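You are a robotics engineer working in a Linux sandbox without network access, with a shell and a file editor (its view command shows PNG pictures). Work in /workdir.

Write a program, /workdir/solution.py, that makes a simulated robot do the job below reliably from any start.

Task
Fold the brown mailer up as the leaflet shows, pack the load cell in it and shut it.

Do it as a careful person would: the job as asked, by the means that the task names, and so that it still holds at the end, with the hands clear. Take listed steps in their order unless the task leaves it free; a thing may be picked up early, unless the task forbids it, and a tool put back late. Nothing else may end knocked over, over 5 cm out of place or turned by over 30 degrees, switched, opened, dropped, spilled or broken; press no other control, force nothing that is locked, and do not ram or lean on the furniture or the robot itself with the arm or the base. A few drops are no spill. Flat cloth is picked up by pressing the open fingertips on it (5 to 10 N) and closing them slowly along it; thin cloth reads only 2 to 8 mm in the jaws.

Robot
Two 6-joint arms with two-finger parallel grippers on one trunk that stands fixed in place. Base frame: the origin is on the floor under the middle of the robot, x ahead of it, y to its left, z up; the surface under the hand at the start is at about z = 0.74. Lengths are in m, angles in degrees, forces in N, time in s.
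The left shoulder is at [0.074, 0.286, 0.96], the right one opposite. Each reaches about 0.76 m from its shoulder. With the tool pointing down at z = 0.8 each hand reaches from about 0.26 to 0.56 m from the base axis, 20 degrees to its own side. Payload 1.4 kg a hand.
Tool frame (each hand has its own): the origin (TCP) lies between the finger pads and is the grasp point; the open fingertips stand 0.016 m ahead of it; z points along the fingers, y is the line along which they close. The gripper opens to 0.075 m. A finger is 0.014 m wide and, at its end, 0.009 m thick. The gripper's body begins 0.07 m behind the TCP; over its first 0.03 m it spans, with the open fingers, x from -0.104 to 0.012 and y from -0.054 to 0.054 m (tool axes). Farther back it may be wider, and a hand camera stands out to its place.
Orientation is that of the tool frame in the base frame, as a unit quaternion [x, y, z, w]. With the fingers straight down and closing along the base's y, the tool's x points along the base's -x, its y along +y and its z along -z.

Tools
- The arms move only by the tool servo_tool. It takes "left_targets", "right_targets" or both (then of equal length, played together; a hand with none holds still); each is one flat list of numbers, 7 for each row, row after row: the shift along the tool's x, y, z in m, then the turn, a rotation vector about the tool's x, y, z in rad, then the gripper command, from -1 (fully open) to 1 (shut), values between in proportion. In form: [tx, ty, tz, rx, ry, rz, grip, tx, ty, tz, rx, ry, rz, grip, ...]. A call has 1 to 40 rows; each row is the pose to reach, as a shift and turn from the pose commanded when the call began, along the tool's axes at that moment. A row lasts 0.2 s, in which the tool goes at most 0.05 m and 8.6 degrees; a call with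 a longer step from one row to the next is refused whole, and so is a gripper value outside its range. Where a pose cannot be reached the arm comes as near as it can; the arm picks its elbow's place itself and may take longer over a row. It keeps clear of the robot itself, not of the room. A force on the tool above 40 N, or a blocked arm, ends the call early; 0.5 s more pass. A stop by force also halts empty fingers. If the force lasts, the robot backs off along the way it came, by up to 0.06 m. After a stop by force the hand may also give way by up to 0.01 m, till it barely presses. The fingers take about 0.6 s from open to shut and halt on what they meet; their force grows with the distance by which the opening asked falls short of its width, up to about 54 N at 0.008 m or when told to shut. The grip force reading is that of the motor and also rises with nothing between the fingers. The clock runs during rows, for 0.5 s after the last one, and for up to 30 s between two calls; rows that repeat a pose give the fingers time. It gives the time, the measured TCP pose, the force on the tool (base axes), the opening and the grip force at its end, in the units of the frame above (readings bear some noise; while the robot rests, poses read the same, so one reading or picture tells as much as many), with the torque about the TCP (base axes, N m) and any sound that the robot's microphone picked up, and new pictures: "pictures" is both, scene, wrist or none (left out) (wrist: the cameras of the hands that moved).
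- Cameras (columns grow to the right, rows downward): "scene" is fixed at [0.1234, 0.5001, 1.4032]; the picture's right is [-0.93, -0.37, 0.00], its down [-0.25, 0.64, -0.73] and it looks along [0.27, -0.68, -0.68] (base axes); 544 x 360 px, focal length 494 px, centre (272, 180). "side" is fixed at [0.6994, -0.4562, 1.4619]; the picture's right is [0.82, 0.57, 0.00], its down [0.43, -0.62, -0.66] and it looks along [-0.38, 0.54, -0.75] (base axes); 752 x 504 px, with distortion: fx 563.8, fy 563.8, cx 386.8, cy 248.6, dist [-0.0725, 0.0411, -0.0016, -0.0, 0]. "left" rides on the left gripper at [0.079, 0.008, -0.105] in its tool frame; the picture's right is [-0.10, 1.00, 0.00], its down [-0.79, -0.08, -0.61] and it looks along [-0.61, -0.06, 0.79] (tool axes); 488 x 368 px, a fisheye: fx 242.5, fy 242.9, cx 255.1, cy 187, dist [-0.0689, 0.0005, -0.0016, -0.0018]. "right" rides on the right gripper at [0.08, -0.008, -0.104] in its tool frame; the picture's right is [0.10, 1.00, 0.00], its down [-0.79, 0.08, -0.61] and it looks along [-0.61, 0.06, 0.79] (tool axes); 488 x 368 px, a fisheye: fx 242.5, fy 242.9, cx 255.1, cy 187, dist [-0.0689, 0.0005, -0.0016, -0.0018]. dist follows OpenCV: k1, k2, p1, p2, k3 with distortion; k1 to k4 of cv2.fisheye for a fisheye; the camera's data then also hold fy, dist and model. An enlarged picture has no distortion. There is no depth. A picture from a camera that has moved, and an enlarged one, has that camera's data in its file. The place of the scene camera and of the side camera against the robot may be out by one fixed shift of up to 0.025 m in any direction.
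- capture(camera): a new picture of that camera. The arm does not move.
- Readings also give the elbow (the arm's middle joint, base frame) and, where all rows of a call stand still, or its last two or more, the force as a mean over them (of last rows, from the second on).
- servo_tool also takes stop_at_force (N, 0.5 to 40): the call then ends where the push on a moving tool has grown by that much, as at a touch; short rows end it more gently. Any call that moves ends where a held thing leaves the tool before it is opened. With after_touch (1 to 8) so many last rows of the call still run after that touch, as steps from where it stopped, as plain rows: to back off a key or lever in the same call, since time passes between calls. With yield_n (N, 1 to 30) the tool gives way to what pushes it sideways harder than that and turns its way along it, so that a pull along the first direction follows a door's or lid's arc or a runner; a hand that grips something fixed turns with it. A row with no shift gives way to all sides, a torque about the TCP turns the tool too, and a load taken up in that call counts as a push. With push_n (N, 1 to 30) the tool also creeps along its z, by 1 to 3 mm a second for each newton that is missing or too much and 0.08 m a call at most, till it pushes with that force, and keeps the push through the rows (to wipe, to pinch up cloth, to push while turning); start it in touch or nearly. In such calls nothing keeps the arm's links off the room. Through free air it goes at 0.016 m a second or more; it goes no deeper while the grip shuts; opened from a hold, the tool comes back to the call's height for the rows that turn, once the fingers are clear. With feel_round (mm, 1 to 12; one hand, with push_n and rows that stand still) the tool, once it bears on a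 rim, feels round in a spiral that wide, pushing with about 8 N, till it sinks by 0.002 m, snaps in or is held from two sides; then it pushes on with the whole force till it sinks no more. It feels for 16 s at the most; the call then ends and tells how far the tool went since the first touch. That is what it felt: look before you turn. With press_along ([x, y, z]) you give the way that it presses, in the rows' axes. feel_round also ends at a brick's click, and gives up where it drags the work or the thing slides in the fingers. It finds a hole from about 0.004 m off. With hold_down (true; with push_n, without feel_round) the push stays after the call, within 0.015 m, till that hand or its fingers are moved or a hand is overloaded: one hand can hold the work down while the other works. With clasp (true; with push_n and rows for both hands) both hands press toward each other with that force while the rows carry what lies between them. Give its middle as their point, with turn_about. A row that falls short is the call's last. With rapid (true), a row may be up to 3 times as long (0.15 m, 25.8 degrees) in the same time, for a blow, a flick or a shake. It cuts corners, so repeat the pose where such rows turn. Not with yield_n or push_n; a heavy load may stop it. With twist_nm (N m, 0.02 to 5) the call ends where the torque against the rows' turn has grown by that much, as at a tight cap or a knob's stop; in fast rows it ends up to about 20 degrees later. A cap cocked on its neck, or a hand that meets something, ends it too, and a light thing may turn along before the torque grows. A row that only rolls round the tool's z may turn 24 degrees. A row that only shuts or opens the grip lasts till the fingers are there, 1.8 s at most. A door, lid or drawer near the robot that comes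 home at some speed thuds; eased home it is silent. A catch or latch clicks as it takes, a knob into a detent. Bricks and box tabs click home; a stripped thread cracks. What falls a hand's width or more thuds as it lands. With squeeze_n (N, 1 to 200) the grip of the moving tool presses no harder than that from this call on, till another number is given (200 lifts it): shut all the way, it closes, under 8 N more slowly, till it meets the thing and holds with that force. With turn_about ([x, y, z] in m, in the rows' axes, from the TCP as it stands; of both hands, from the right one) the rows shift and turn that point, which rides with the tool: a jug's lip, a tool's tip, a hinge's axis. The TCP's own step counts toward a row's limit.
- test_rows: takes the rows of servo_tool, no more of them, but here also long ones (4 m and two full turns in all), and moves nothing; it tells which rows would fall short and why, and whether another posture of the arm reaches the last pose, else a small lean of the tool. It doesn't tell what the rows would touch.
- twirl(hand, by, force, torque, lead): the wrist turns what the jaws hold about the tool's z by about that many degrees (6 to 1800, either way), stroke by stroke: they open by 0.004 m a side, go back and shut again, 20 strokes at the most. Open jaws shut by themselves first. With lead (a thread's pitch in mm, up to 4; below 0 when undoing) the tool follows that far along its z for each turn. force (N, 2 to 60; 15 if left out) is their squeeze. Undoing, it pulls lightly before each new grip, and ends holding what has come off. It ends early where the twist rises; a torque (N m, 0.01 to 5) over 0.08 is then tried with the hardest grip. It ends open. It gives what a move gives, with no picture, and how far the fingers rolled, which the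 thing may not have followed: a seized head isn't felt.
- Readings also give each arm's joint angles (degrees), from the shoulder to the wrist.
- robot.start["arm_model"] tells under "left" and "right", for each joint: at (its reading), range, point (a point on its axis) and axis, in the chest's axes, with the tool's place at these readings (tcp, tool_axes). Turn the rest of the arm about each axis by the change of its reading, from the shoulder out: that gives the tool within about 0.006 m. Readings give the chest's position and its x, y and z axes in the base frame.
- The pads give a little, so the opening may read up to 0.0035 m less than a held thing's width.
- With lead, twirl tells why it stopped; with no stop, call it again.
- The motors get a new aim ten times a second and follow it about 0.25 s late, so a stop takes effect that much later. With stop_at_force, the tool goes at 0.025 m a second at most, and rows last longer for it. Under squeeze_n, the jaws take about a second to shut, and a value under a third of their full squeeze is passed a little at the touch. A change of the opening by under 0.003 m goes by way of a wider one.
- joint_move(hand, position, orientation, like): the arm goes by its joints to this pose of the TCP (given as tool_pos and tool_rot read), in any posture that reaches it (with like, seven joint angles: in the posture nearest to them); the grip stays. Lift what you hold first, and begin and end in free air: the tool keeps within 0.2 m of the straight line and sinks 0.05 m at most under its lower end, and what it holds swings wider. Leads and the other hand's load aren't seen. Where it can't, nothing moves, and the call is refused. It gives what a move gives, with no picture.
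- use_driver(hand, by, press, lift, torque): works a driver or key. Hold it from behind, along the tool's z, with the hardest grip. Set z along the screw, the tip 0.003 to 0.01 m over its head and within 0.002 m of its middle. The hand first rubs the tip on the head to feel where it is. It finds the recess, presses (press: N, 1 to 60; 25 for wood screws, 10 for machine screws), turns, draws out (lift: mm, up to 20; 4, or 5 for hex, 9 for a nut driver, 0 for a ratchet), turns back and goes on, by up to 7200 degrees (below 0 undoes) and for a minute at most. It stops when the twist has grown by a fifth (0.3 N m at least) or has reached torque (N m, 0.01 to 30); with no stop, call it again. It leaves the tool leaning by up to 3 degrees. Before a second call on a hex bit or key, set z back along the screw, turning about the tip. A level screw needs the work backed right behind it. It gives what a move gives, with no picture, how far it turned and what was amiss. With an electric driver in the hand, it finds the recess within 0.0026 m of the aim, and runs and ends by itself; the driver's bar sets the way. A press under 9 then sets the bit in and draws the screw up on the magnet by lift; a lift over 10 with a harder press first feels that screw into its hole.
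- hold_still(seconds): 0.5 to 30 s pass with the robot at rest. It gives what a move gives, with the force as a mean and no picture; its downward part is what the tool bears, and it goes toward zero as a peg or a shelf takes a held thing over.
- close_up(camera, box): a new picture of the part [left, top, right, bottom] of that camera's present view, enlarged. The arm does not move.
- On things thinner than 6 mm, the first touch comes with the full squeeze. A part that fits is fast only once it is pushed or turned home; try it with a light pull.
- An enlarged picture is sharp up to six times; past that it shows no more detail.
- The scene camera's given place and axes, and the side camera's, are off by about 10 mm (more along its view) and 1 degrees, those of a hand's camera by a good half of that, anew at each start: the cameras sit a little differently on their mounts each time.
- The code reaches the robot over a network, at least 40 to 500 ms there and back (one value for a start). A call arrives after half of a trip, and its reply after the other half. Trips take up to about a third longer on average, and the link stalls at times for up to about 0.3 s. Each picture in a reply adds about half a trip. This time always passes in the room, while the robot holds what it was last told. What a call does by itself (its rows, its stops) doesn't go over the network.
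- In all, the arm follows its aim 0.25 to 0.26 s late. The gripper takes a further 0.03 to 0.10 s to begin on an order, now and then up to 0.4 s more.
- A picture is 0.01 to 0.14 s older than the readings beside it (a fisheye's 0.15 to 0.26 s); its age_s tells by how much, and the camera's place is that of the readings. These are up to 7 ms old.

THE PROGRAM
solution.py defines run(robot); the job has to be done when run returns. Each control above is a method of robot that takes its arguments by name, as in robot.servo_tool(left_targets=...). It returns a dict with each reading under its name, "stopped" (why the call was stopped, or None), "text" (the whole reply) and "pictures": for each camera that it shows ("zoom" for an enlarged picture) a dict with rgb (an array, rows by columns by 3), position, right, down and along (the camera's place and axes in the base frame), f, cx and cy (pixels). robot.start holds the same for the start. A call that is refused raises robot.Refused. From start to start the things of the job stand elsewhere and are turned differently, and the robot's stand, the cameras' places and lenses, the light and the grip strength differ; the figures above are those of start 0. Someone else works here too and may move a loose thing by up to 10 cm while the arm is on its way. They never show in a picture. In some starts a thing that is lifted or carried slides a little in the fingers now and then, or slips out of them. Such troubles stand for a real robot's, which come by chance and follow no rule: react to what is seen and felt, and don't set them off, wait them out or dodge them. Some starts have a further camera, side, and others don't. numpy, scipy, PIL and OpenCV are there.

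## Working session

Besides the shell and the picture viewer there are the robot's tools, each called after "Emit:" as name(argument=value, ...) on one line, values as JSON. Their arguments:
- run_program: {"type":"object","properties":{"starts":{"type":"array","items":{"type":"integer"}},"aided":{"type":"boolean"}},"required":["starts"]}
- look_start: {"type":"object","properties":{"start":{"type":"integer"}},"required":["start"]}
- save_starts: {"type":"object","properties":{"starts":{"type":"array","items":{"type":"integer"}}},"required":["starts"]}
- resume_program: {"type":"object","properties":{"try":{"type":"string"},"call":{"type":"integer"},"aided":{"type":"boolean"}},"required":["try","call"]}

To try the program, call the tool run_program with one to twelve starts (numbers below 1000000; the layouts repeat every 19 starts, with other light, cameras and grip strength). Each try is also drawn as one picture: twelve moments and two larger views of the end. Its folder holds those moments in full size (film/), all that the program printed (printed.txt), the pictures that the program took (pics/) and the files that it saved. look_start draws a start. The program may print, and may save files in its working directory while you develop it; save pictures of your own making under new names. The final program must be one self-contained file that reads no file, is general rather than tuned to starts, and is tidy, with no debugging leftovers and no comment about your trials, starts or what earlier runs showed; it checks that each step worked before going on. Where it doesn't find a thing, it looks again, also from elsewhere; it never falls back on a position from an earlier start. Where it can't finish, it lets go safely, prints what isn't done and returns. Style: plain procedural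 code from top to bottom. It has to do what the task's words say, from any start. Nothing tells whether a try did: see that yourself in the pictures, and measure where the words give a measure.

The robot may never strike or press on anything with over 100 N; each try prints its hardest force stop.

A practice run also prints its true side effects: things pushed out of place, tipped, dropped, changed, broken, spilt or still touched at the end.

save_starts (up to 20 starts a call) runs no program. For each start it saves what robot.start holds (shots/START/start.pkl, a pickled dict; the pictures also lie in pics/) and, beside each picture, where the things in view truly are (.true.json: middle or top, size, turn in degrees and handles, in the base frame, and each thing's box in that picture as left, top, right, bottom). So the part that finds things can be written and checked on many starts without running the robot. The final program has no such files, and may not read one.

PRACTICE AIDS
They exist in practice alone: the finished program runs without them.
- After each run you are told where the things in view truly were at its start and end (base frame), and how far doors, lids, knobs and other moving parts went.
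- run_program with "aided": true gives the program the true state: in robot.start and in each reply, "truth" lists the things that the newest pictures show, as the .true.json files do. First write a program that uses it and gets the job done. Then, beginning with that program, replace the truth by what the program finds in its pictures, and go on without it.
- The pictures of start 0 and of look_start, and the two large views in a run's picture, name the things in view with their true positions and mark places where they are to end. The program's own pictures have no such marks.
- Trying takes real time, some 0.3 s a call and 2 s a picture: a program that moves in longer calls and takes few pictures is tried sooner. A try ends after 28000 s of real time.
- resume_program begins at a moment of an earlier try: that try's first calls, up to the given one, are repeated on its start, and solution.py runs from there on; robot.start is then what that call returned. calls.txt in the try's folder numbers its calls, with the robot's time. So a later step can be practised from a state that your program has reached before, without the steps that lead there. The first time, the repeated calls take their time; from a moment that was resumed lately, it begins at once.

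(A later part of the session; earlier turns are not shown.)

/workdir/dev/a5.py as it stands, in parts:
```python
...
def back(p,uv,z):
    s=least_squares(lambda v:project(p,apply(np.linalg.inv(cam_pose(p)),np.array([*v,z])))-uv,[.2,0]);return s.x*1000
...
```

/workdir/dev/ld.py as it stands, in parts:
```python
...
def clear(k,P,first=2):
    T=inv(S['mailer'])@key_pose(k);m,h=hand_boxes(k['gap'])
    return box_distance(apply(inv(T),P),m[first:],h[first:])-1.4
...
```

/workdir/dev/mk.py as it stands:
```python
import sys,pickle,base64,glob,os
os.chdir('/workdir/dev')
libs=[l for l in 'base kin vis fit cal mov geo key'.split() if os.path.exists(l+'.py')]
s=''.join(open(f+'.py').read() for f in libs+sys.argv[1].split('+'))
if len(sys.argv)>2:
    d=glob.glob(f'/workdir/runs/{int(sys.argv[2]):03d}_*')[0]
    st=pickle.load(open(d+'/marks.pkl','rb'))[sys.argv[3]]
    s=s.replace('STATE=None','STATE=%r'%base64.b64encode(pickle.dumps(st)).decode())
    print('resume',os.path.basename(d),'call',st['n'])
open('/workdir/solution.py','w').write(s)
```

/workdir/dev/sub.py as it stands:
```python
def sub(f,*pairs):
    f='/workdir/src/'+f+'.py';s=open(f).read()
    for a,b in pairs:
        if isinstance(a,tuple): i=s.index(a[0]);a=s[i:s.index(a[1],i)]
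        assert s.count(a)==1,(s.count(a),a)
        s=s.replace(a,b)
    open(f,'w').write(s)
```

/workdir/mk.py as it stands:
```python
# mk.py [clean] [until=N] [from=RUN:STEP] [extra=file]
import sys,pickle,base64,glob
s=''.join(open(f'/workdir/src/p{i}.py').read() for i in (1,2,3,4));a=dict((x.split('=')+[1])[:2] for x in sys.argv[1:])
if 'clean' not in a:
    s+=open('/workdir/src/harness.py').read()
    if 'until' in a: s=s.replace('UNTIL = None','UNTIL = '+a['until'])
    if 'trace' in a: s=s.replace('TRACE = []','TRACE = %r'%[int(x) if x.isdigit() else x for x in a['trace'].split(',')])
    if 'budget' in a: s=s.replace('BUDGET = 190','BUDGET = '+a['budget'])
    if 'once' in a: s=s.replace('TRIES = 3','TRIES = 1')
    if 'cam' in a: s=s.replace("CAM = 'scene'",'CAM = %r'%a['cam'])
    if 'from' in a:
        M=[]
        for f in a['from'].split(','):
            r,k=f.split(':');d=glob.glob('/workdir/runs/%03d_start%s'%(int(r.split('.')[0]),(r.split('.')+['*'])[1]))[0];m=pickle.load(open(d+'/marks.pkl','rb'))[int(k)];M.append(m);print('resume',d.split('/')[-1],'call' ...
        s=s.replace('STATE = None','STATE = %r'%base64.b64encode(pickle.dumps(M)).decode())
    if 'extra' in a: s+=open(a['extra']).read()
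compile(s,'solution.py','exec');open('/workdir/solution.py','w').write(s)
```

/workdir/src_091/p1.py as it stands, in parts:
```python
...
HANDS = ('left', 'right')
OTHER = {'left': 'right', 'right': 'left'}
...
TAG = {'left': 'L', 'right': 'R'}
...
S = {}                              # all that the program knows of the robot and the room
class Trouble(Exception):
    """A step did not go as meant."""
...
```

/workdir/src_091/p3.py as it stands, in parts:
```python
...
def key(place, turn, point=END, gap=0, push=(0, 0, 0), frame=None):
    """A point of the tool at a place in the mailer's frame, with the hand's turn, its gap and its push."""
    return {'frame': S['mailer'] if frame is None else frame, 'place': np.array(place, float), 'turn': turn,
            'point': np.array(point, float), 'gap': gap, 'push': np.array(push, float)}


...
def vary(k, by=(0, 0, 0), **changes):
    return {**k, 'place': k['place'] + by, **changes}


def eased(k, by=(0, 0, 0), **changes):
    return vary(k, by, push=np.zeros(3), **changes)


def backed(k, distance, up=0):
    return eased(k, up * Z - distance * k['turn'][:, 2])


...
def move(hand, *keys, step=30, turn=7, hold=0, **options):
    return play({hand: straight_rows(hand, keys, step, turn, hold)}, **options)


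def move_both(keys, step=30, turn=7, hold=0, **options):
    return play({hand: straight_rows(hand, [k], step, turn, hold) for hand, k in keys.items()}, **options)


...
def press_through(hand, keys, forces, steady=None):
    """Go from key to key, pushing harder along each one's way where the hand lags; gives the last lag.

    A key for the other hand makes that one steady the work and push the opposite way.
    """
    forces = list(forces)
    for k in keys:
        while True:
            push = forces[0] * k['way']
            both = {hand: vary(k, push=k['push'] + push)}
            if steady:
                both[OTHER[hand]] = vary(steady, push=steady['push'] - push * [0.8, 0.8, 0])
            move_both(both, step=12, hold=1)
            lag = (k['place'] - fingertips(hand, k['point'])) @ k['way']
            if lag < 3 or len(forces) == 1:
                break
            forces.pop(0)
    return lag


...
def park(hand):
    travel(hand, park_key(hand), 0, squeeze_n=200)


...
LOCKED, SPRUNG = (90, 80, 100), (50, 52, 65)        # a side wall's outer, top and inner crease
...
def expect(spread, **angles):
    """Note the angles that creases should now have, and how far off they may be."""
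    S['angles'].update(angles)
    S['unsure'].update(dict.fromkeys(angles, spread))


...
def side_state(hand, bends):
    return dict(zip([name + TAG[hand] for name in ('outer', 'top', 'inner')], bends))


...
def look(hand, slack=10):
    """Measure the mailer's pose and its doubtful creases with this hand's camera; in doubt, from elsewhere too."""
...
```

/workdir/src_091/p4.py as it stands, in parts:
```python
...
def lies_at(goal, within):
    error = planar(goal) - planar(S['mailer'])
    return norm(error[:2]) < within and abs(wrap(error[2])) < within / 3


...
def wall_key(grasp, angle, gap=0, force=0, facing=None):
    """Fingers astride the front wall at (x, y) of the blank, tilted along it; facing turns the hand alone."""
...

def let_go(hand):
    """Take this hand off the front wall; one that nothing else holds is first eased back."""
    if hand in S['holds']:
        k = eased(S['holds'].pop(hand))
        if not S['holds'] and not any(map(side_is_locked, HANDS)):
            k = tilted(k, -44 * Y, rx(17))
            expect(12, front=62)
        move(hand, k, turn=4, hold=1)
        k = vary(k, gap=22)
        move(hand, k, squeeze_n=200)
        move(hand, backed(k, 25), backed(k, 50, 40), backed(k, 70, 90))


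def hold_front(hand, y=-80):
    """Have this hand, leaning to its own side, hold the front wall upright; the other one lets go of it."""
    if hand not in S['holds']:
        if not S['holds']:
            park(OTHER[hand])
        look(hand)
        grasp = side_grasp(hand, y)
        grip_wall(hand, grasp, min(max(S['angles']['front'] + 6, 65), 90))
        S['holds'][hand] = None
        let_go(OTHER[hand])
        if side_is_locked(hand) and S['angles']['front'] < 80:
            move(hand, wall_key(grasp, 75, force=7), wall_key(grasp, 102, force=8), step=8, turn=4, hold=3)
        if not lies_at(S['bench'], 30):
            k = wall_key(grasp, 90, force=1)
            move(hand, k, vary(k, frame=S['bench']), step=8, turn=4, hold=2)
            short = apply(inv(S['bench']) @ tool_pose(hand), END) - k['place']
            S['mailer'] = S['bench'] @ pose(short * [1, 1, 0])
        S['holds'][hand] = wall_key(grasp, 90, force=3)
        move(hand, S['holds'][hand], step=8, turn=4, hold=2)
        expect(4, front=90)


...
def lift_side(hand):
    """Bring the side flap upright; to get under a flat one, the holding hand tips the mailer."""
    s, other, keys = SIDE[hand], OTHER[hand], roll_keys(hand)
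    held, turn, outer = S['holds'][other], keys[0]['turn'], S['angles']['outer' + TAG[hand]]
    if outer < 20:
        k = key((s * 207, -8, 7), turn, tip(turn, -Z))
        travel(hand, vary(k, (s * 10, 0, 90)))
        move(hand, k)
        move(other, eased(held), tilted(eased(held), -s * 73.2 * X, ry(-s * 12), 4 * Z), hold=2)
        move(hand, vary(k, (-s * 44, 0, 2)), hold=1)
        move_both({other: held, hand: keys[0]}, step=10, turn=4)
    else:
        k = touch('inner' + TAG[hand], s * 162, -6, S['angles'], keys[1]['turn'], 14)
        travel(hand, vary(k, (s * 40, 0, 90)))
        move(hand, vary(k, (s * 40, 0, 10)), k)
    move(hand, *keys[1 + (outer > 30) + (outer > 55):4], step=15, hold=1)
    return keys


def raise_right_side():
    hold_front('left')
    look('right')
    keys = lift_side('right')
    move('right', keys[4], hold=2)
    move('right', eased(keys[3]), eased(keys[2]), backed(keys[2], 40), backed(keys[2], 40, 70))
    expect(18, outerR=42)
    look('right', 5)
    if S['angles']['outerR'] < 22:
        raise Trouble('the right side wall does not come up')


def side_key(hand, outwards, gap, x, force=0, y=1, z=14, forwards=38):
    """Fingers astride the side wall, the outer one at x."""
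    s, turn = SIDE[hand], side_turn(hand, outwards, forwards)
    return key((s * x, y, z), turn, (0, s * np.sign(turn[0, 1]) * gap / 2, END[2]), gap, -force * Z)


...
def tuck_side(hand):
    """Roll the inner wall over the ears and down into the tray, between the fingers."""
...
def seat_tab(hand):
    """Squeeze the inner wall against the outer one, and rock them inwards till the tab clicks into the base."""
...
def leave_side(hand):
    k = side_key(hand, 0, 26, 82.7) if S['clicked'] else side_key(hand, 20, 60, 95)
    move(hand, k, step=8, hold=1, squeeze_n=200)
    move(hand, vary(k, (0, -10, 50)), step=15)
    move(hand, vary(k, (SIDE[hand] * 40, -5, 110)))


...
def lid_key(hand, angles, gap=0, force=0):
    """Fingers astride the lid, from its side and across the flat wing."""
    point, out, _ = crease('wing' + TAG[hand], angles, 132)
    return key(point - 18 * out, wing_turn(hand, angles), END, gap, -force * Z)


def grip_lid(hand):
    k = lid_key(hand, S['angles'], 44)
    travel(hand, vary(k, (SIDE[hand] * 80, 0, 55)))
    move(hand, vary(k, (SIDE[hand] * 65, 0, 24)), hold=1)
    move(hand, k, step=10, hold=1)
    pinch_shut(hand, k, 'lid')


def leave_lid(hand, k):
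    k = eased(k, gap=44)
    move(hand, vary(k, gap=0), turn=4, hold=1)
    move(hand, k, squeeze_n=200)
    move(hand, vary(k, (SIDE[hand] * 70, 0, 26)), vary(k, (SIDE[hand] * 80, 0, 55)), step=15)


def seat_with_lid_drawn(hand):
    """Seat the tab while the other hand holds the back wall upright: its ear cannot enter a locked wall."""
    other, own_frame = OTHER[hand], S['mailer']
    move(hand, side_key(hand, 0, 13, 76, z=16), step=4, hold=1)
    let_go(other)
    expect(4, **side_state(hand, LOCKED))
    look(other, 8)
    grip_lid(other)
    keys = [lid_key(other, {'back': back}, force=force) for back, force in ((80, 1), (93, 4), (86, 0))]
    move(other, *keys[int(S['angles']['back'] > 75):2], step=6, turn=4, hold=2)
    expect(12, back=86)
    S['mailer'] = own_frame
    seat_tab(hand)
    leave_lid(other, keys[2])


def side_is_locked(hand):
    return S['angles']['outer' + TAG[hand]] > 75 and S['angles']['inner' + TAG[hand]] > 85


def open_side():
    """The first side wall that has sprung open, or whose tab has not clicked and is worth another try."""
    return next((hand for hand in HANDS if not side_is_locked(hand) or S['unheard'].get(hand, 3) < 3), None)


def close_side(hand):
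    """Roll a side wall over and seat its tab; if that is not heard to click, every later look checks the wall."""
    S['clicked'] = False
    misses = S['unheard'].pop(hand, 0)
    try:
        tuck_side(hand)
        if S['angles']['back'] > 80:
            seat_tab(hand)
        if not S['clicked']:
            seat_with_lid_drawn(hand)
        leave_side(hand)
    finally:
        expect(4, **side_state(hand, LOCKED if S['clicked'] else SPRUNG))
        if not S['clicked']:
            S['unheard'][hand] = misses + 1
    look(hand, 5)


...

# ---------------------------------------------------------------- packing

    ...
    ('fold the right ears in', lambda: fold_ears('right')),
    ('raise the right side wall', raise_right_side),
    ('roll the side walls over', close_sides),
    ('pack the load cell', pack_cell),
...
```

```bash
cd /workdir; for r in 088_start26 088_start28 089_start41 090_start49; do echo $r; grep -E '^(==|>>)| look ' runs/$r/out.txt | sed -n '/== 6/,$p' | sed -E 's/ q .*//; s/\[ *[-0-9.]+ +[-0-9.]+ +[-0-9.]+ *\] (front)/\1/' | cut -c1-60 | awk '{printf "%s; ", $0} END {print ""}' | sed -E 's/ +/ /g; s/front=[^;]*//g; s/call [0-9]+ t [0-9.]+//g' | cut -c1-1700; done
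```

```text
088_start26
== 6 fold the left ears in  ; 181 look r [425 185 -89] ; 188 look l [425 190 -89] ; 198 look l [425 189 -89] ; == 7 fold the right ears in  ; 200 look l [425 189 -89] ; 210 look r [427 189 -88] ; 220 look r [429 190 -88] ; == 8 raise the right side wall  ; 222 look r [429 190 -88] ; 232 look r [432 190 -89] ; == 9 roll the left side wall over  ; 234 look r [433 189 -89] ; 244 look l [433 190 -89] ; 265 look r [441 190 -89] ; 283 look l [435 189 -88] ; == 10 roll the right side wall over  ; 286 look l [436 190 -88] ; 294 look r [450 192 -88] ; 315 look l [455 196 -88] ; 337 look r [467 194 -89] ; == 11 pack the load cell  ; 340 look r [467 193 -89] ; 354 look r [472 191 -87] ; == 12 shut the lid  ; 359 look l [470 192 -87] ; 366 look r [482 191 -86] ; 387 look l [479 188 -88] ; 415 look l [483 189 -89] ; 419 look l [484 182 -92] ; 463 look l [449 172 -96] ; >> 463 Trying to shut the lid: the lid does not stay shut.; 471 look l [448 171 -96] ; 476 look r [448 173 -96] ; 489 look l [448 169 -99] ; 493 look l [ 449 162 -102] ; >> 521 Trying to shut the lid: stopped in row 3 (right hand); 534 look l [ 446 159 -106] ; 539 look r [ 445 161 -106] ; 552 look l [ 442 156 -109] ; 556 look l [ 441 149 -112] ; 597 look l [ 436 149 -119] ; == 13 square the front wall  ; 599 look l [ 436 149 -119] ; 611 look l [ 445 146 -125] ; 
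088_start28
== 6 fold the left ears in  ; 166 look r [422 40 -89] ; 175 look l [422 41 -89] ; 185 look l [423 39 -90] ; == 7 fold the right ears in  ; 187 look l [423 39 -90] ; 197 look r [426 38 -91] ; 207 look r [430 42 -90] ; 213 look r [430 42 -90] ; == 8 raise the right side wall  ; 215 look r [430 42 -90] ; 225 look r [432 41 -91] ; == 9 roll the left side wall over  ; 227 look r [432 41 -91] ; 237 look l [431 43 -92] ; 255 look r [437 39 -94] ; 272 look l [431 40 -93] ; == 10 roll the right side wall over  ; 275 look l [432 40 -93] ; 283 look r [442 38 -94] ; >> 290 Trying to roll the right side wall over: the right in; 305 look l [443 96 -93] ; 315 look r [436 41 -89] ; >> 322 Trying to roll the right side wall over: the right in; 333 look l [428 57 -94] ; 344 look r [432 56 -94] ; >> 354 Trying to roll the right side wall over: the right in; 369 look l [442 63 -92] ; 377 look r [432 41 -89] ; >> 384 Trying to roll the right side wall over: the right in; 397 look l [451 53 -97] ; 405 look r [434 42 -89] ; >> 412 Trying to roll the right side wall over: the right in; 
089_start41
== 6 fold the left ears in  ; 193 look r [419 104 -89] ; 200 look l [416 103 -88] ; 210 look l [424 96 -89] ; == 7 fold the right ears in  ; 212 look l [425 97 -89] ; 222 look r [426 98 -89] ; 232 look r [426 101 -89] ; == 8 raise the right side wall  ; 234 look r [426 101 -89] ; 244 look r [430 102 -89] ; == 9 roll the side walls over  ; 246 look r [431 101 -89] ; 256 look l [431 98 -89] ; 282 look r [437 102 -88] ; 302 look l [434 97 -88] ; 305 look l [435 97 -88] ; 313 look r [444 98 -88] ; 336 look r [443 99 -88] ; 342 look r [443 99 -89] ; == 10 pack the load cell  ; 344 look r [443 99 -88] ; 358 look r [445 97 -89] ; == 11 shut the lid  ; 363 look l [442 96 -88] ; 370 look r [445 98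 -88] ; 390 look l [439 94 -89] ; 411 look l [438 94 -90] ; 415 look l [439 87 -93] ; 468 look l [ 430 86 -101] ; == 12 square the front wall  ; 470 look l [ 430 86 -101] ; 
090_start49
== 6 fold the left ears in  ; 170 look r [421 63 -89] ; 177 look l [420 70 -88] ; 187 look l [422 68 -88] ; == 7 fold the right ears in  ; 189 look l [422 68 -88] ; 199 look r [420 64 -89] ; 209 look r [425 67 -88] ; == 8 raise the right side wall  ; 211 look r [425 66 -88] ; 223 look r [428 66 -90] ; == 9 roll the side walls over  ; 227 look r [428 66 -90] ; 237 look l [429 67 -89] ; 262 look l [433 68 -89] ; 264 look l [433 70 -89] ; 286 look r [435 68 -91] ; 307 look l [434 71 -89] ; 310 look l [434 70 -89] ; 318 look r [439 68 -91] ; 337 look r [439 68 -90] ; 339 look r [439 68 -90] ; 365 look r [439 70 -91] ; 371 look r [439 69 -90] ; == 10 pack the load cell  ; 373 look r [439 69 -90] ; 387 look r [441 68 -91] ; == 11 shut the lid  ; 392 look l [438 71 -90] ; 399 look r [439 70 -91] ; 419 look l [435 70 -91] ; 440 look l [434 73 -91] ; 443 look l [440 69 -96] ; >> 474 Trying to shut the lid: the tuck flap catches on the ; 483 look l [433 65 -95] ; 486 look l [432 65 -95] ; 491 look r [434 59 -95] ; 503 look l [432 62 -96] ; 506 look l [432 64 -99] ; 538 look l [ 456 58 -101] ; >> 538 Trying to shut the lid: the lid does not stay shut.; 545 look l [ 457 58 -100] ; 548 look l [ 458 60 -100] ; 553 look r [ 457 52 -100] ; 568 look l [ 507 40 -108] ; >> 575 Trying to shut the lid: the mailer cannot be made out; 586 look l [482 62 -90] ; 591 look r [482 58 -90] ; 604 look l [481 62 -90] ; 607 look l [484 65 -92] ; 645 look l [530 66 -89] ; >> 645 Trying to shut the lid: the lid does not stay shut.; 656 look l [531 66 -90] ; 663 look l [532 67 -90] ; 668 look r [529 60 -90] ; 680 look l [530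 65 -90] ; 687 look l [537 66 -91] ; 719 look l [513 60 -92] ; >> 719 Trying to shu
```

```bash
cd /workdir; cat dev/sub.py; cat > /tmp/e1.py <<'E'
exec(open('dev/sub.py').read())
sub('p4',
('''def let_go(hand):
    """Take this hand off the front wall; one that nothing else holds is first eased back."""
    if hand in S['holds']:
''','''def holds_lid(hand):
    return 'release' in S['holds'].get(hand, ())


def let_go(hand):
    """Take this hand off the lid or the front wall; a front wall that nothing else holds is first eased back."""
    if holds_lid(hand):
        leave_lid(hand, S['holds'].pop(hand)['release'])
    elif hand in S['holds']:
'''),
("        S['holds'][hand] = None\n","        S['holds'][hand] = wall_key(grasp, 90)\n"),
("        if not lies_at(S['bench'], 30):\n","        if not lies_at(S['bench'], 28):\n"),
("""    if outer < 20:
        k = key((s * 207""","""    if outer < 20 and not holds_lid(other):
        k = key((s * 207"""),
(('def raise_right_side():','def side_key('),'''def raise_side(hand):
    name = 'outer' + TAG[hand]
    hold_front(OTHER[hand])
    look(hand)
    keys = lift_side(hand)
    move(hand, keys[4], hold=2)
    move(hand, eased(keys[3]), eased(keys[2]), backed(keys[2], 40), backed(keys[2], 40, 70))
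    expect(18, **{name: 42})
    look(hand, 5)
    if S['angles'][name] < 22:
        raise Trouble(f'the {hand} side wall does not come up')


'''),
(('def seat_with_lid_drawn(','def side_is_locked('),'''def hold_lid(hand):
    """Have this hand draw the back wall upright by the lid, for its ear cannot enter a side wall that is locked."""
    let_go(hand)
    look(hand, 8)
    grip_lid(hand)
    keys = [lid_key(hand, {'back': back}, force=force) for back, force in ((80, 1), (93, 4), (86, 0))]
    move(hand, *keys[int(S['angles']['back'] > 75):2], step=6, turn=4, hold=2)
    S['holds'][hand] = {**keys[1], 'release': keys[2]}
    expect(12, back=87)


'''),
(('def close_side(hand):','# ---------------------------------------------------------------- packing'),'''def hold_for_side(hand):
    """Have the other hand hold the mailer: by the lid for the first side wall, by the front wall for the second."""
    other = OTHER[hand]
    if side_is_locked(other):
        hold_front(other, -83)
    elif not holds_lid(other):
        let_go(hand)
        park(hand)
        hold_lid(other)
    look(hand, 5)
    if holds_lid(other) and S['angles']['back'] < 79:
        raise Trouble('the back wall does not come upright')


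def close_side(hand):
    """Roll a side wall over and seat its tab; if that is not heard to click, every later look checks the wall."""
    other, own_frame, misses = OTHER[hand], S['mailer'], S['unheard'].pop(hand, 0)
    S['clicked'] = False
    try:
        tuck_side(hand)
        for _ in range(3):
            if holds_lid(other) or S['angles']['back'] > 80:
                seat_tab(hand)
            if S['clicked']:
                break
            move(hand, side_key(hand, 0, 13, 76, z=16), step=4, hold=1)
            if not holds_lid(other):
                expect(4, **side_state(hand, LOCKED))
                hold_lid(other)
                S['mailer'] = own_frame
        leave_side(hand)
    finally:
        expect(4, **side_state(hand, LOCKED if S['clicked'] else SPRUNG))
        if not S['clicked']:
            S['unheard'][hand] = misses + 1
    look(hand, 5)


def let_go_and_look():
    for hand in HANDS:
        let_go(hand)
    park('left')
    look('right')


def close_sides():
    """Lock the left side wall, then the right one, and either again if it is found sprung open."""
    for _ in range(8):
        hand = open_side()
        if hand:
            hold_for_side(hand)
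            if hand == open_side():
                close_side(hand)
        if not open_side():
            let_go_and_look()
        if not open_side():
            break
    else:
        raise Trouble(f'the {open_side()} inner wall does not lock')
    S['unheard'].clear()
    if S['angles']['back'] < 79:
        raise Trouble('the back wall leans out')
    if not lies_at(S['bench'], 35):
        park('right')
        hold_front('left', -83)
        let_go_and_look()


'''),
("""    ('raise the right side wall', raise_right_side),
""","""    ('raise the right side wall', lambda: raise_side('right')),
    ('raise the left side wall', lambda: raise_side('left')),
"""))
sub('p3',
(("    forces = list(forces)\n","            lag = (k['place']"),'''    forces, brace = list(forces), 0.8
    for k in keys:
        while True:
            push = forces[0] * k['way']
            both = {hand: vary(k, push=k['push'] + push)}
            if steady:
                both[OTHER[hand]] = vary(steady, push=steady['push'] - push * [brace, brace, 0])
            try:
                move_both(both, step=12, hold=1)
            except Trouble as trouble:
                if not steady or 'blocked' not in str(trouble) or brace < 0.5:
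                    raise
                brace -= 0.2
                continue
'''),
("    A key for the other hand makes that one steady the work and push the opposite way.\n",
 "    A key for the other hand makes that one steady the work and push the opposite way; less so, if it is blocked.\n"))
E
python3 /tmp/e1.py; diff src_091/p3.py src/p3.py; sed -n 1,80p dev/dry2.py
```

```text
def sub(f,*pairs):
    f='/workdir/src/'+f+'.py';s=open(f).read()
    for a,b in pairs:
        if isinstance(a,tuple): i=s.index(a[0]);a=s[i:s.index(a[1],i)]
        assert s.count(a)==1,(s.count(a),a)
        s=s.replace(a,b)
    open(f,'w').write(s)
220c220
<     A key for the other hand makes that one steady the work and push the opposite way.
---
>     A key for the other hand makes that one steady the work and push the opposite way; less so, if it is blocked.
222c222
<     forces = list(forces)
---
>     forces, brace = list(forces), 0.8
228,229c228,235
<                 both[OTHER[hand]] = vary(steady, push=steady['push'] - push * [0.8, 0.8, 0])
<             move_both(both, step=12, hold=1)
---
>                 both[OTHER[hand]] = vary(steady, push=steady['push'] - push * [brace, brace, 0])
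>             try:
>                 move_both(both, step=12, hold=1)
>             except Trouble as trouble:
>                 if not steady or 'blocked' not in str(trouble) or brace < 0.5:
>                     raise
>                 brace -= 0.2
>                 continue
import sys,time,traceback
for f in 'p1 p2 p3 p4'.split(): exec(compile(open(f'/workdir/src/{f}.py').read(),f,'exec'))
np.set_printoptions(suppress=True,linewidth=200,precision=0)
L={0:(294,-34,-102,368,-214,0,0),1:(427,62,29,379,-207,100,50),2:(384,-75,-61,345,-251,50,0),3:(433,135,-142,408,-113,50,100),4:(444,128,168,586,2,100,100),5:(508,215,-124,585,-58,150,200),6:(283,232,-118,393,-57,0,150),7:(331,88,-96,330,-127,0,150),8:(351,118,-61,596,8,100,100),9:(247,26,-53,415,-170,0,0),10:(400,43,-73,547,-141,50,100),11:(316,95,161,406,-132,0,50),12:(390,60,-1,379,-176,100,50),13:(402,144,158,577,-107,100,150),14:(245,207,-67,437,-1,0,200),15:(331,99,-65,564,11,50,150),16:(356,103,-56,463,-94,50,100),17:(491,187,132,590,-86,100,200),18:(419,126,-120,665,-32,150,150)}
FAR={0:616,1:616,2:648,3:620,4:748,5:764,6:572,7:596,8:660,9:556,10:656,11:564,12:644,13:692,14:532,15:644,16:564,17:668,18:756}
def arm_balls(h,T):
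    q=inverse(h,T)[0];R=rz(SIDE[h]*q[0]);p=shoulder(h)+R@[20,0,0];P=[]
    for a,link in zip(q[1:4],LINKS): R=R@ry(a);p=p+R@link;P.append(p)
    return np.array([*np.linspace(P[0],P[1],7),P[2]+R@[-65,0,0],P[2]+R@[-50,0,-45]])
def dense(T,gap):
    c=hand_corners(T,gap);return ((c[:,:,None]+c[:,None])/2)[:,np.triu_indices(8)[0],np.triu_indices(8)[1]].reshape(-1,3)
class Fake:
    class Refused(Exception): pass
    def __init__(s,lay):
        s.T={h:pose([280,-SIDE[h]*200,970],lean(180,0,0)) for h in HANDS};s.g={h:75 for h in HANDS};s.lay=lay;s.worst={};s.n=0;s.rows=0
    def r(s):
        r={'stopped':None,'clock':0,'pictures':{h:None for h in HANDS}}
        for h in HANDS:
            r[h+'_tool_pos']=s.T[h][:3,3]/1000;r[h+'_tool_rot']=Rotation.from_matrix(s.T[h][:3,:3]).as_quat();r[h+'_opening']=s.g[h]/1000
            if s.g[h]<.1:
                st=s.stack();r[h+'_opening']=(52 if 'carry_cell' in st else 9 if 'seat_tab' in st else 5 if 'fold_wing' in st else 2)/1000
        if 'seat_tab' in s.stack(): r['heard']='click'
        return r
    def stack(s): return [f.name for f in traceback.extract_stack() if f.filename in('p3','p4') and f.name not in('play','move','move_both','attempt','<lambda>')]
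    def rec(s,n,v,h):
        if v<s.worst.get(n,(1e9,))[0]: s.worst[n]=(v,h[0]+':'+'/'.join(s.stack()[-3:])+':'+str([f.lineno for f in traceback.extract_stack() if f.filename=='p4'][-1:]))
    def servo_tool(s,**k):
        rows={h:np.reshape(k[h+'_targets'],(-1,7)) for h in HANDS if h+'_targets' in k};A=dict(s.T);dx,dy=s.lay[5:];s.n+=1
        for i in range(len(list(rows.values())[0])):
            s.rows+=1
            for h,R in rows.items():
                T=A[h]@pose(R[i,:3]*1000,spin(np.degrees(R[i,3:6])));D=inv(s.T[h])@T
                assert norm(D[:3,3])<49.9 and norm(spin_of(D[:3,:3]))<8.55,(D,s.stack())
                same=np.allclose(T,s.T[h]);s.T[h]=T;s.g[h]=37.5*(1-R[i,6])
                if same: continue
                P=dense(T,s.g[h]);B=arm_balls(h,T);o=OTHER[h];OB=arm_balls(o,s.T[o])
                s.rec('reach',inverse(h,T)[1],h)
                s.rec('deck',min(box_distance(P,*DECK),box_distance(B,*DECK)-42),h)
                neck=np.array([[385+dx,-477+dy,822],[415+dx,-337+dy,748]]),np.array([[30,30,83],[24,24,8]])
                s.rec('neck',min(box_distance(P,*neck),box_distance(B,*neck)-42),h)
                s.rec('leaflet',(S['area']['far']+.3*(P[:,2]-740)-P[:,0]).min(),h)
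                s.rec('hands',min(box_distance(apply(inv(s.T[o]),P),*hand_boxes(s.g[o])),box_distance(apply(inv(T),dense(s.T[o],s.g[o])),*hand_boxes(s.g[h])),box_distance(apply(inv(s.T[o]),B),*hand_boxes(75))-42,box_distance(apply(inv(T),OB),*hand_boxes(75))-42,norm(B[:,None]-OB,axis=2).min()-84),h)
                st=s.stack()
                if 'carry_cell' not in st and 'cell' in S: s.rec('cell',box_distance(P,np.array([[*S['cell'],758]]),np.array([[26,26,18]])) if 'shut_lid' not in st and 'square_front' not in st else 99,h)
                if (st[-1]=='travel' or st[-1]=='carry_cell' and T[2,3]>790) and S['mailer'] is not None:
                    C=place_points(placed_panels(S['mailer'],S['angles']),COARSE_RIM[0],COARSE_RIM[2]);s.rec('card',box_distance(apply(inv(T),C),*hand_boxes(s.g[h])),h)
        return s.r()
    def capture(s,**k): return s.r()
    def hold_still(s,**k): return s.r()
    def joint_move(s,hand,position,orientation): s.T[hand]=pose(np.array(position)*1000,Rotation.from_quat(orientation).as_matrix());return s.r()
make_view=lambda h,p:{'hand':h}
def rough_fit(v,f,a,*_):
    a=dict(a)
    if 30<a['front']<40: a['front']=36
    if a['back']==85: a['back']=92
    return a['outerL']+a['outerR'],f,a
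fine_fit=lambda v,f,a,*_,**k:(f,a,1)
find_disc=lambda *a:(S['cell'],1)
find_blank=lambda v:(S['mailer'],1)
camera_pose=lambda v:np.eye(4)
solve_calibration=lambda s:(S['mailer'],S['offsets'],S['mounts'],0)
find_work_area=lambda v:S['area']
NOTES=[]
_ft=fingertips
def fingertips(hand,point=END):
    f=sys._getframe(1)
    return f.f_locals['k']['place'] if f.f_code.co_name in('press_through','steer_lid') else _ft(hand,point)
def spy(name,f):
    g=globals()[name]
    def w(*a,**k):
        out=g(*a,**k);NOTES.append(f(a,out));return out
    globals()[name]=w
spy('slide_within_reach',lambda a,o:f"slide{planar(S['mailer'])}");spy('wedge_edge',lambda a,o:f'wedge{a[0][0]}{a[1]}');spy('lever_wall',lambda a,o:'lev');spy('carry_cell',lambda a,o:'cell')
spy('grip_wall',lambda a,o:f'grip{a[0][0]}{a[1][2]}/{a[2]:.0f}' if abs(a[1][2])!=48 else '')
_cmd=command;NUD={}
def command(hand,k):
    T=_cmd(hand,k);a=norm(spin_of(T[:3,:3].T@forward(hand,joints_for(hand,k)[0])[:3,:3])) if joints_for(hand,k)[1]<=2 else 0
    if a>3:
        f=[f for f in traceback.extract_stack() if f.filename=='p4'][-1];n=f'{hand[0]}:{f.name}:{f.lineno}';NUD[n]=max(NUD.get(n,0),round(a))
    return T
```

```bash
cd /workdir; (timeout 300 python3 dev/dry2.py 7 > /tmp/d7.txt 2>&1 &) ; timeout 300 python3 dev/dry2.py 14 > /tmp/d14.txt 2>&1; sleep 8; cut -c1-600 /tmp/d7.txt /tmp/d14.txt
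```

```text
7 [415. 160. -89.] 322 calls 2355 rows 46s cell slide[363.  90. -96.] wedger(-45, 0, -28) lev lev gripl0/81 gripr0/61 gripl0/93 cell
     deck=-10(r:raise_front_wall/wedge_edge:[161]) neck=-5(r:shut_lid/leave_wing:[797]) leaflet=5(r:set_cell_aside/carry_cell:[74]) cell=3(r:raise_back_wall/crease_back_wall:[401]) card=2(r:pack_cell/carry_cell:[74])
14 [403. 198. -89.] 334 calls 2380 rows 85s cell slide[313. 209. -67.] slide[290. 210. -67.] slide[317. 206. -67.] wedgel(45, 180, 28) lev lev gripl0/94 gripr0/62 gripl0/84 cell
     deck=-2(l:raise_back_wall/crease_back_wall/get_under_lid:[378]) neck=-5(r:shut_lid/leave_wing:[797]) leaflet=9(r:fold_ears/fold_ear:[456]) cell=-5(r:close_sides/hold_for_side/hold_lid:[628]) card=-1(r:pack_cell/carry_cell:[74]) l:lift_side:501~4 l:fold_wing:771~6 l:leave_wing:796~4 l:leave_wing:797~6
```

```bash
cd /workdir; cp -r src src_092; python3 mk.py trace=close_side,hold_lid budget=330
```

```text
(no output)
```

Emit:
run_program(starts=[61,64,66,26,49,68,69,70,72,73,74,75], aided=true)

```text
start 61: the program ran to its end; ended at 1039 s after 548 calls; force stops 0; side effects: none; picture: runs/092_start61/film.png
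truly, at the start (base frame, m): brown mailer middle [0.444, 0.128, 0.741], turned 168.0 degrees; load cell middle [0.586, 0.002, 0.758], turned -176.0 degrees; brown mailer inside top [0.443, 0.124, 0.743], turned 168.0 degrees; cable bushing middle [0.485, -0.377, 0.881], turned -90.0 degrees; blue head plate middle [0.485, -0.377, 0.869], turned -90.0 degrees; rubber middle [0.485, -0.377, 0.855], turned -90.0 degrees; neck disc middle [0.485, -0.377, 0.842], turned -90.0 degrees; rubber middle [0.485, -0.377, 0.83], turned -90.0 degrees; neck disc middle [0.485, -0.377, 0.817], turned -90.0 degrees; rubber middle [0.485, -0.377, 0.805], turned -90.0 degrees; neck disc middle [0.485, -0.377, 0.792], turned -90.0 degrees; brown mailer right front ear middle [0.371, 0.212, 0.741], turned to -0.0 degrees (shut 90.0, open 0.0); rubber middle [0.485, -0.377, 0.78], turned -90.0 degrees; brown mailer right wall top middle [0.321, 0.154, 0.741], turned to -0.0 degrees (shut 90.0, open 0.0); brown mailer right outer wall middle [0.348, 0.149, 0.741], turned to -0.0 degrees (shut 90.0, open 0.0); brown mailer right inner wall middle [0.294, 0.16, 0.741], turned to -0.0 degrees (shut 90.0, open 0.0)
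truly, at the end (base frame, m): brown mailer middle [0.434, 0.116, 0.741], turned -99.0 degrees; load cell middle [0.436, 0.12, 0.761], turned 175.0 degrees; brown mailer inside top [0.438, 0.116, 0.743], turned -99.0 degrees; red cable nut middle [0.485, -0.377, 0.897], turned -90.0 degrees; cable bushing middle [0.485, -0.377, 0.881], turned -90.0 degrees; blue head plate middle [0.485, -0.377, 0.869], turned -90.0 degrees; rubber middle [0.485, -0.377, 0.855], turned -90.0 degrees; neck disc middle [0.485, -0.377, 0.842], turned -90.0 degrees; rubber middle [0.485, -0.377, 0.83], turned -90.0 degrees; neck disc middle [0.485, -0.377, 0.817], turned -90.0 degrees; rubber middle [0.485, -0.377, 0.805], turned -90.0 degrees; neck disc middle [0.485, -0.377, 0.792], turned -90.0 degrees; brown mailer left wall top middle [0.445, 0.186, 0.791], turned to 79.1 degrees (shut 90.0, open 0.0); brown mailer left front ear middle [0.419, 0.19, 0.765], turned to 89.3 degrees (shut 90.0, open 0.0); rubber middle [0.485, -0.377, 0.78], turned -90.0 degrees; brown mailer left outer wall middle [0.445, 0.189, 0.766], turned to 89.5 degrees (shut 90.0, open 0.0)
truly, parts that move: brown mailer right front ear turns from 90 (shut) to 0 (open) degrees: -0 at the start, -0.1 to 137.5 on the way, 89.3 at the end; brown mailer right wall top turns from 90 (shut) to 0 (open) degrees: -0 at the start, -0.1 to 86 on the way, 79 at the end; brown mailer right outer wall turns from 90 (shut) to 0 (open) degrees: -0 at the start, -0 to 90.5 on the way, 89.5 at the end; brown mailer right inner wall turns from 90 (shut) to 0 (open) degrees: -0 at the start, -0 to 108.9 on the way, 100 at the end; brown mailer front wall turns from 90 (shut) to 0 (open) degrees: 0 at the start, 0 to 119 on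 the way, 88.9 at the end; brown mailer left front ear turns from 90 (shut) to 0 (open) degrees: -0 at the start, -0 to 138.4 on the way, 89.3 at the end; brown mailer right back ear turns from 90 (shut) to 0 (open) degrees: 0 at the start, -2.1 to 153.8 on the way, 89.3 at the end; brown mailer back wall turns from 90 (shut) to 0 (open) degrees: -0 at the start, -0.1 to 136.1 on the way, 91.5 at the end

start 64: the program ran to its end; ended at 1039 s after 584 calls; force stops 0; side effects: cell box is still touched; cell box lid is still touched; cell box right dust is still touched; cell box left side is still touched; cell box left inner is still touched; picture: runs/092_start64/film.png
truly, at the start (base frame, m): brown mailer middle [0.331, 0.088, 0.741], turned -96.0 degrees; load cell middle [0.33, -0.127, 0.758], turned 154.0 degrees; brown mailer inside top [0.335, 0.087, 0.743], turned -96.0 degrees; brown mailer left wall top middle [0.344, 0.213, 0.741], turned to -0.0 degrees (shut 90.0, open 0.0); brown mailer left outer wall middle [0.341, 0.185, 0.741], turned to -0.0 degrees (shut 90.0, open 0.0); brown mailer left inner wall middle [0.347, 0.24, 0.741], turned to -0.0 degrees (shut 90.0, open 0.0); brown mailer left front ear middle [0.274, 0.183, 0.741], turned to -0.0 degrees (shut 90.0, open 0.0); brown mailer left back ear middle [0.407, 0.169, 0.741], turned to 0.0 degrees (shut 90.0, open 0.0); brown mailer front wall middle [0.263, 0.095, 0.741], turned to 0.0 degrees (shut 90.0, open 0.0); brown mailer back wall middle [0.399, 0.08, 0.741], turned to -0.0 degrees (shut 90.0, open 0.0); brown mailer left lid wing middle [0.474, 0.152, 0.741], turned to 0.0 degrees (shut 90.0, open 0.0); brown mailer lid middle [0.466, 0.073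, 0.741], turned to -0.0 degrees (shut 90.0, open 0.0); brown mailer right inner wall middle [0.315, -0.064, 0.741], turned to -0.0 degrees (shut 90.0, open 0.0); brown mailer right wall top middle [0.318, -0.038, 0.741], turned to -0.0 degrees (shut 90.0, open 0.0); brown mailer right front ear middle [0.255, 0.007, 0.741], turned to -0.0 degrees (shut 90.0, open 0.0); brown mailer right outer wall middle [0.321, -0.01, 0.741], turned to -0.0 degrees (shut 90.0, open 0.0)
truly, at the end (base frame, m): brown mailer middle [0.44, 0.17, 0.741], turned -85.0 degrees; load cell middle [0.534, -0.092, 0.758], turned -154.0 degrees; brown mailer inside top [0.444, 0.17, 0.743], turned -85.0 degrees; brown mailer right lid wing middle [0.485, 0.094, 0.833], turned to 3.4 degrees (shut 90.0, open 0.0); brown mailer left outer wall middle [0.435, 0.243, 0.766], turned to 90.5 degrees (shut 90.0, open 0.0); brown mailer left inner wall middle [0.435, 0.236, 0.769], turned to 112.2 degrees (shut 90.0, open 0.0); brown mailer left front ear middle [0.393, 0.236, 0.771], turned to 90.1 degrees (shut 90.0, open 0.0); brown mailer left wall top middle [0.435, 0.239, 0.792], turned to 67.8 degrees (shut 90.0, open 0.0); brown mailer left back ear middle [0.46, 0.241, 0.764], turned to 90.0 degrees (shut 90.0, open 0.0); brown mailer lid middle [0.48, 0.173, 0.833], turned to 3.5 degrees (shut 90.0, open 0.0); brown mailer right back ear middle [0.471, 0.1, 0.764], turned to 85.5 degrees (shut 90.0, open 0.0); brown mailer front wall middle [0.383, 0.165, 0.761], turned to 55.3 degrees (shut 90.0, open 0.0); brown mailer tuck flap middle [0.476, 0.172, 0.896], turned to -1.4 degrees (shut 90.0, open 0.0); brown mailer right wall top middle [0.449, 0.057, 0.775], turned to 0.8 degrees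 (shut 90.0, open 0.0); brown mailer left lid wing middle [0.472, 0.251, 0.833], turned to 6.5 degrees (shut 90.0, open 0.0); brown mailer right inner wall middle [0.451, 0.036, 0.793], turned to 0.8 degrees (shut 90.0, open 0.0)
truly, parts that move: brown mailer left wall top turns from 90 (shut) to 0 (open) degrees: -0 at the start, -0 to 74.4 on the way, 67.8 at the end; brown mailer left outer wall turns from 90 (shut) to 0 (open) degrees: -0 at the start, -0 to 90.6 on the way, 90.5 at the end; brown mailer left inner wall turns from 90 (shut) to 0 (open) degrees: -0 at the start, -0 to 122.7 on the way, 112.2 at the end; brown mailer left front ear turns from 90 (shut) to 0 (open) degrees: -0 at the start, -0 to 136.9 on the way, 90.1 at the end; brown mailer left back ear turns from 90 (shut) to 0 (open) degrees: 0 at the start, -3.6 to 153.1 on the way, 90 at the end; brown mailer front wall turns from 90 (shut) to 0 (open) degrees: 0 at the start, 0 to 89.2 on the way, 55.3 at the end; brown mailer back wall turns from 90 (shut) to 0 (open) degrees: -0 at the start, -0 to 137.2 on the way, 90.7 at the end; brown mailer left lid wing turns from 90 (shut) to 0 (open) degrees: 0 at the start, 0 to 12.8 on the way, 6.5 at the end

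start 66: the program ran to its end; ended at 1118 s after 567 calls; force stops 0; side effects: none; picture: runs/092_start66/film.png
truly, at the start (base frame, m): brown mailer middle [0.247, 0.026, 0.741], turned -53.0 degrees; load cell middle [0.415, -0.17, 0.758], turned 161.0 degrees; brown mailer inside top [0.25, 0.028, 0.743], turned -53.0 degrees; brown mailer left lid wing middle [0.309, 0.171, 0.741], turned to 0.0 degrees (shut 90.0, open 0.0); brown mailer left back ear middle [0.248, 0.137, 0.741], turned to 0.0 degrees (shut 90.0, open 0.0); brown mailer lid middle [0.356, 0.107, 0.741], turned to -0.0 degrees (shut 90.0, open 0.0); brown mailer back wall middle [0.302, 0.067, 0.741], turned to -0.0 degrees (shut 90.0, open 0.0); brown mailer right inner wall middle [0.338, -0.097, 0.741], turned to -0.0 degrees (shut 90.0, open 0.0); brown mailer tuck flap middle [0.406, 0.145, 0.741], turned to -0.0 degrees (shut 90.0, open 0.0); brown mailer right wall top middle [0.322, -0.075, 0.741], turned to -0.0 degrees (shut 90.0, open 0.0); brown mailer left outer wall middle [0.188, 0.105, 0.741], turned to -0.0 degrees (shut 90.0, open 0.0); brown mailer right lid wing middle [0.403, 0.044, 0.741], turned to 0.0 degrees (shut 90.0, open 0.0); brown mailer left wall top middle [0.172, 0.127, 0.741], turned to -0.0 degrees (shut 90.0, open 0.0); brown mailer right outer wall middle [0.306, -0.053, 0.741], turned to -0.0 degrees (shut 90.0, open 0.0); brown mailer right front ear middle [0.246, -0.085, 0.741], turned to -0.0 degrees (shut 90.0, open 0.0); brown mailer right back ear middle [0.353, -0.005, 0.741], turned to 0.0 degrees (shut 90.0, open 0.0)
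truly, at the end (base frame, m): brown mailer middle [0.416, 0.032, 0.741], turned -95.0 degrees; load cell middle [0.422, 0.03, 0.761], turned 127.0 degrees; brown mailer inside top [0.42, 0.031, 0.743], turned -95.0 degrees; red cable nut middle [0.385, -0.477, 0.897], turned -90.0 degrees; cable bushing middle [0.385, -0.477, 0.881], turned -90.0 degrees; blue head plate middle [0.385, -0.477, 0.869], turned -90.0 degrees; rubber middle [0.385, -0.477, 0.855], turned -90.0 degrees; neck disc middle [0.385, -0.477, 0.842], turned -90.0 degrees; rubber middle [0.385, -0.477, 0.83], turned -90.0 degrees; neck disc middle [0.385, -0.477, 0.817], turned -90.0 degrees; rubber middle [0.385, -0.477, 0.805], turned -90.0 degrees; neck disc middle [0.385, -0.477, 0.792], turned -90.0 degrees; rubber middle [0.385, -0.477, 0.78], turned -90.0 degrees; cracked rubber middle [0.415, -0.337, 0.748], turned -90.0 degrees; brown mailer left wall top middle [0.423, 0.102, 0.791], turned to 78.8 degrees (shut 90.0, open 0.0); brown mailer left outer wall middle [0.423, 0.105, 0.766], turned to 89.5 degrees (shut 90.0, open 0.0)
truly, parts that move: brown mailer left lid wing turns from 90 (shut) to 0 (open) degrees: 0 at the start, -1.4 to 172 on the way, 96.8 at the end; brown mailer left back ear turns from 90 (shut) to 0 (open) degrees: 0 at the start, -1.7 to 154.2 on the way, 89.3 at the end; brown mailer lid turns from 90 (shut) to 0 (open) degrees: -0 at the start, -1.6 to 91.6 on the way, 91.6 at the end; brown mailer back wall turns from 90 (shut) to 0 (open) degrees: -0 at the start, -0 to 135.7 on the way, 91.5 at the end; brown mailer right inner wall turns from 90 (shut) to 0 (open) degrees: -0 at the start, -0 to 110.5 on the way, 98.4 at the end; brown mailer tuck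 flap turns from 90 (shut) to 0 (open) degrees: -0 at the start, -10.8 to 119 on the way, 87.8 at the end; brown mailer right wall top turns from 90 (shut) to 0 (open) degrees: -0 at the start, -0 to 98.9 on the way, 80.6 at the end; brown mailer left outer wall turns from 90 (shut) to 0 (open) degrees: -0 at the start, -0 to 90.6 on the way, 89.5 at the end

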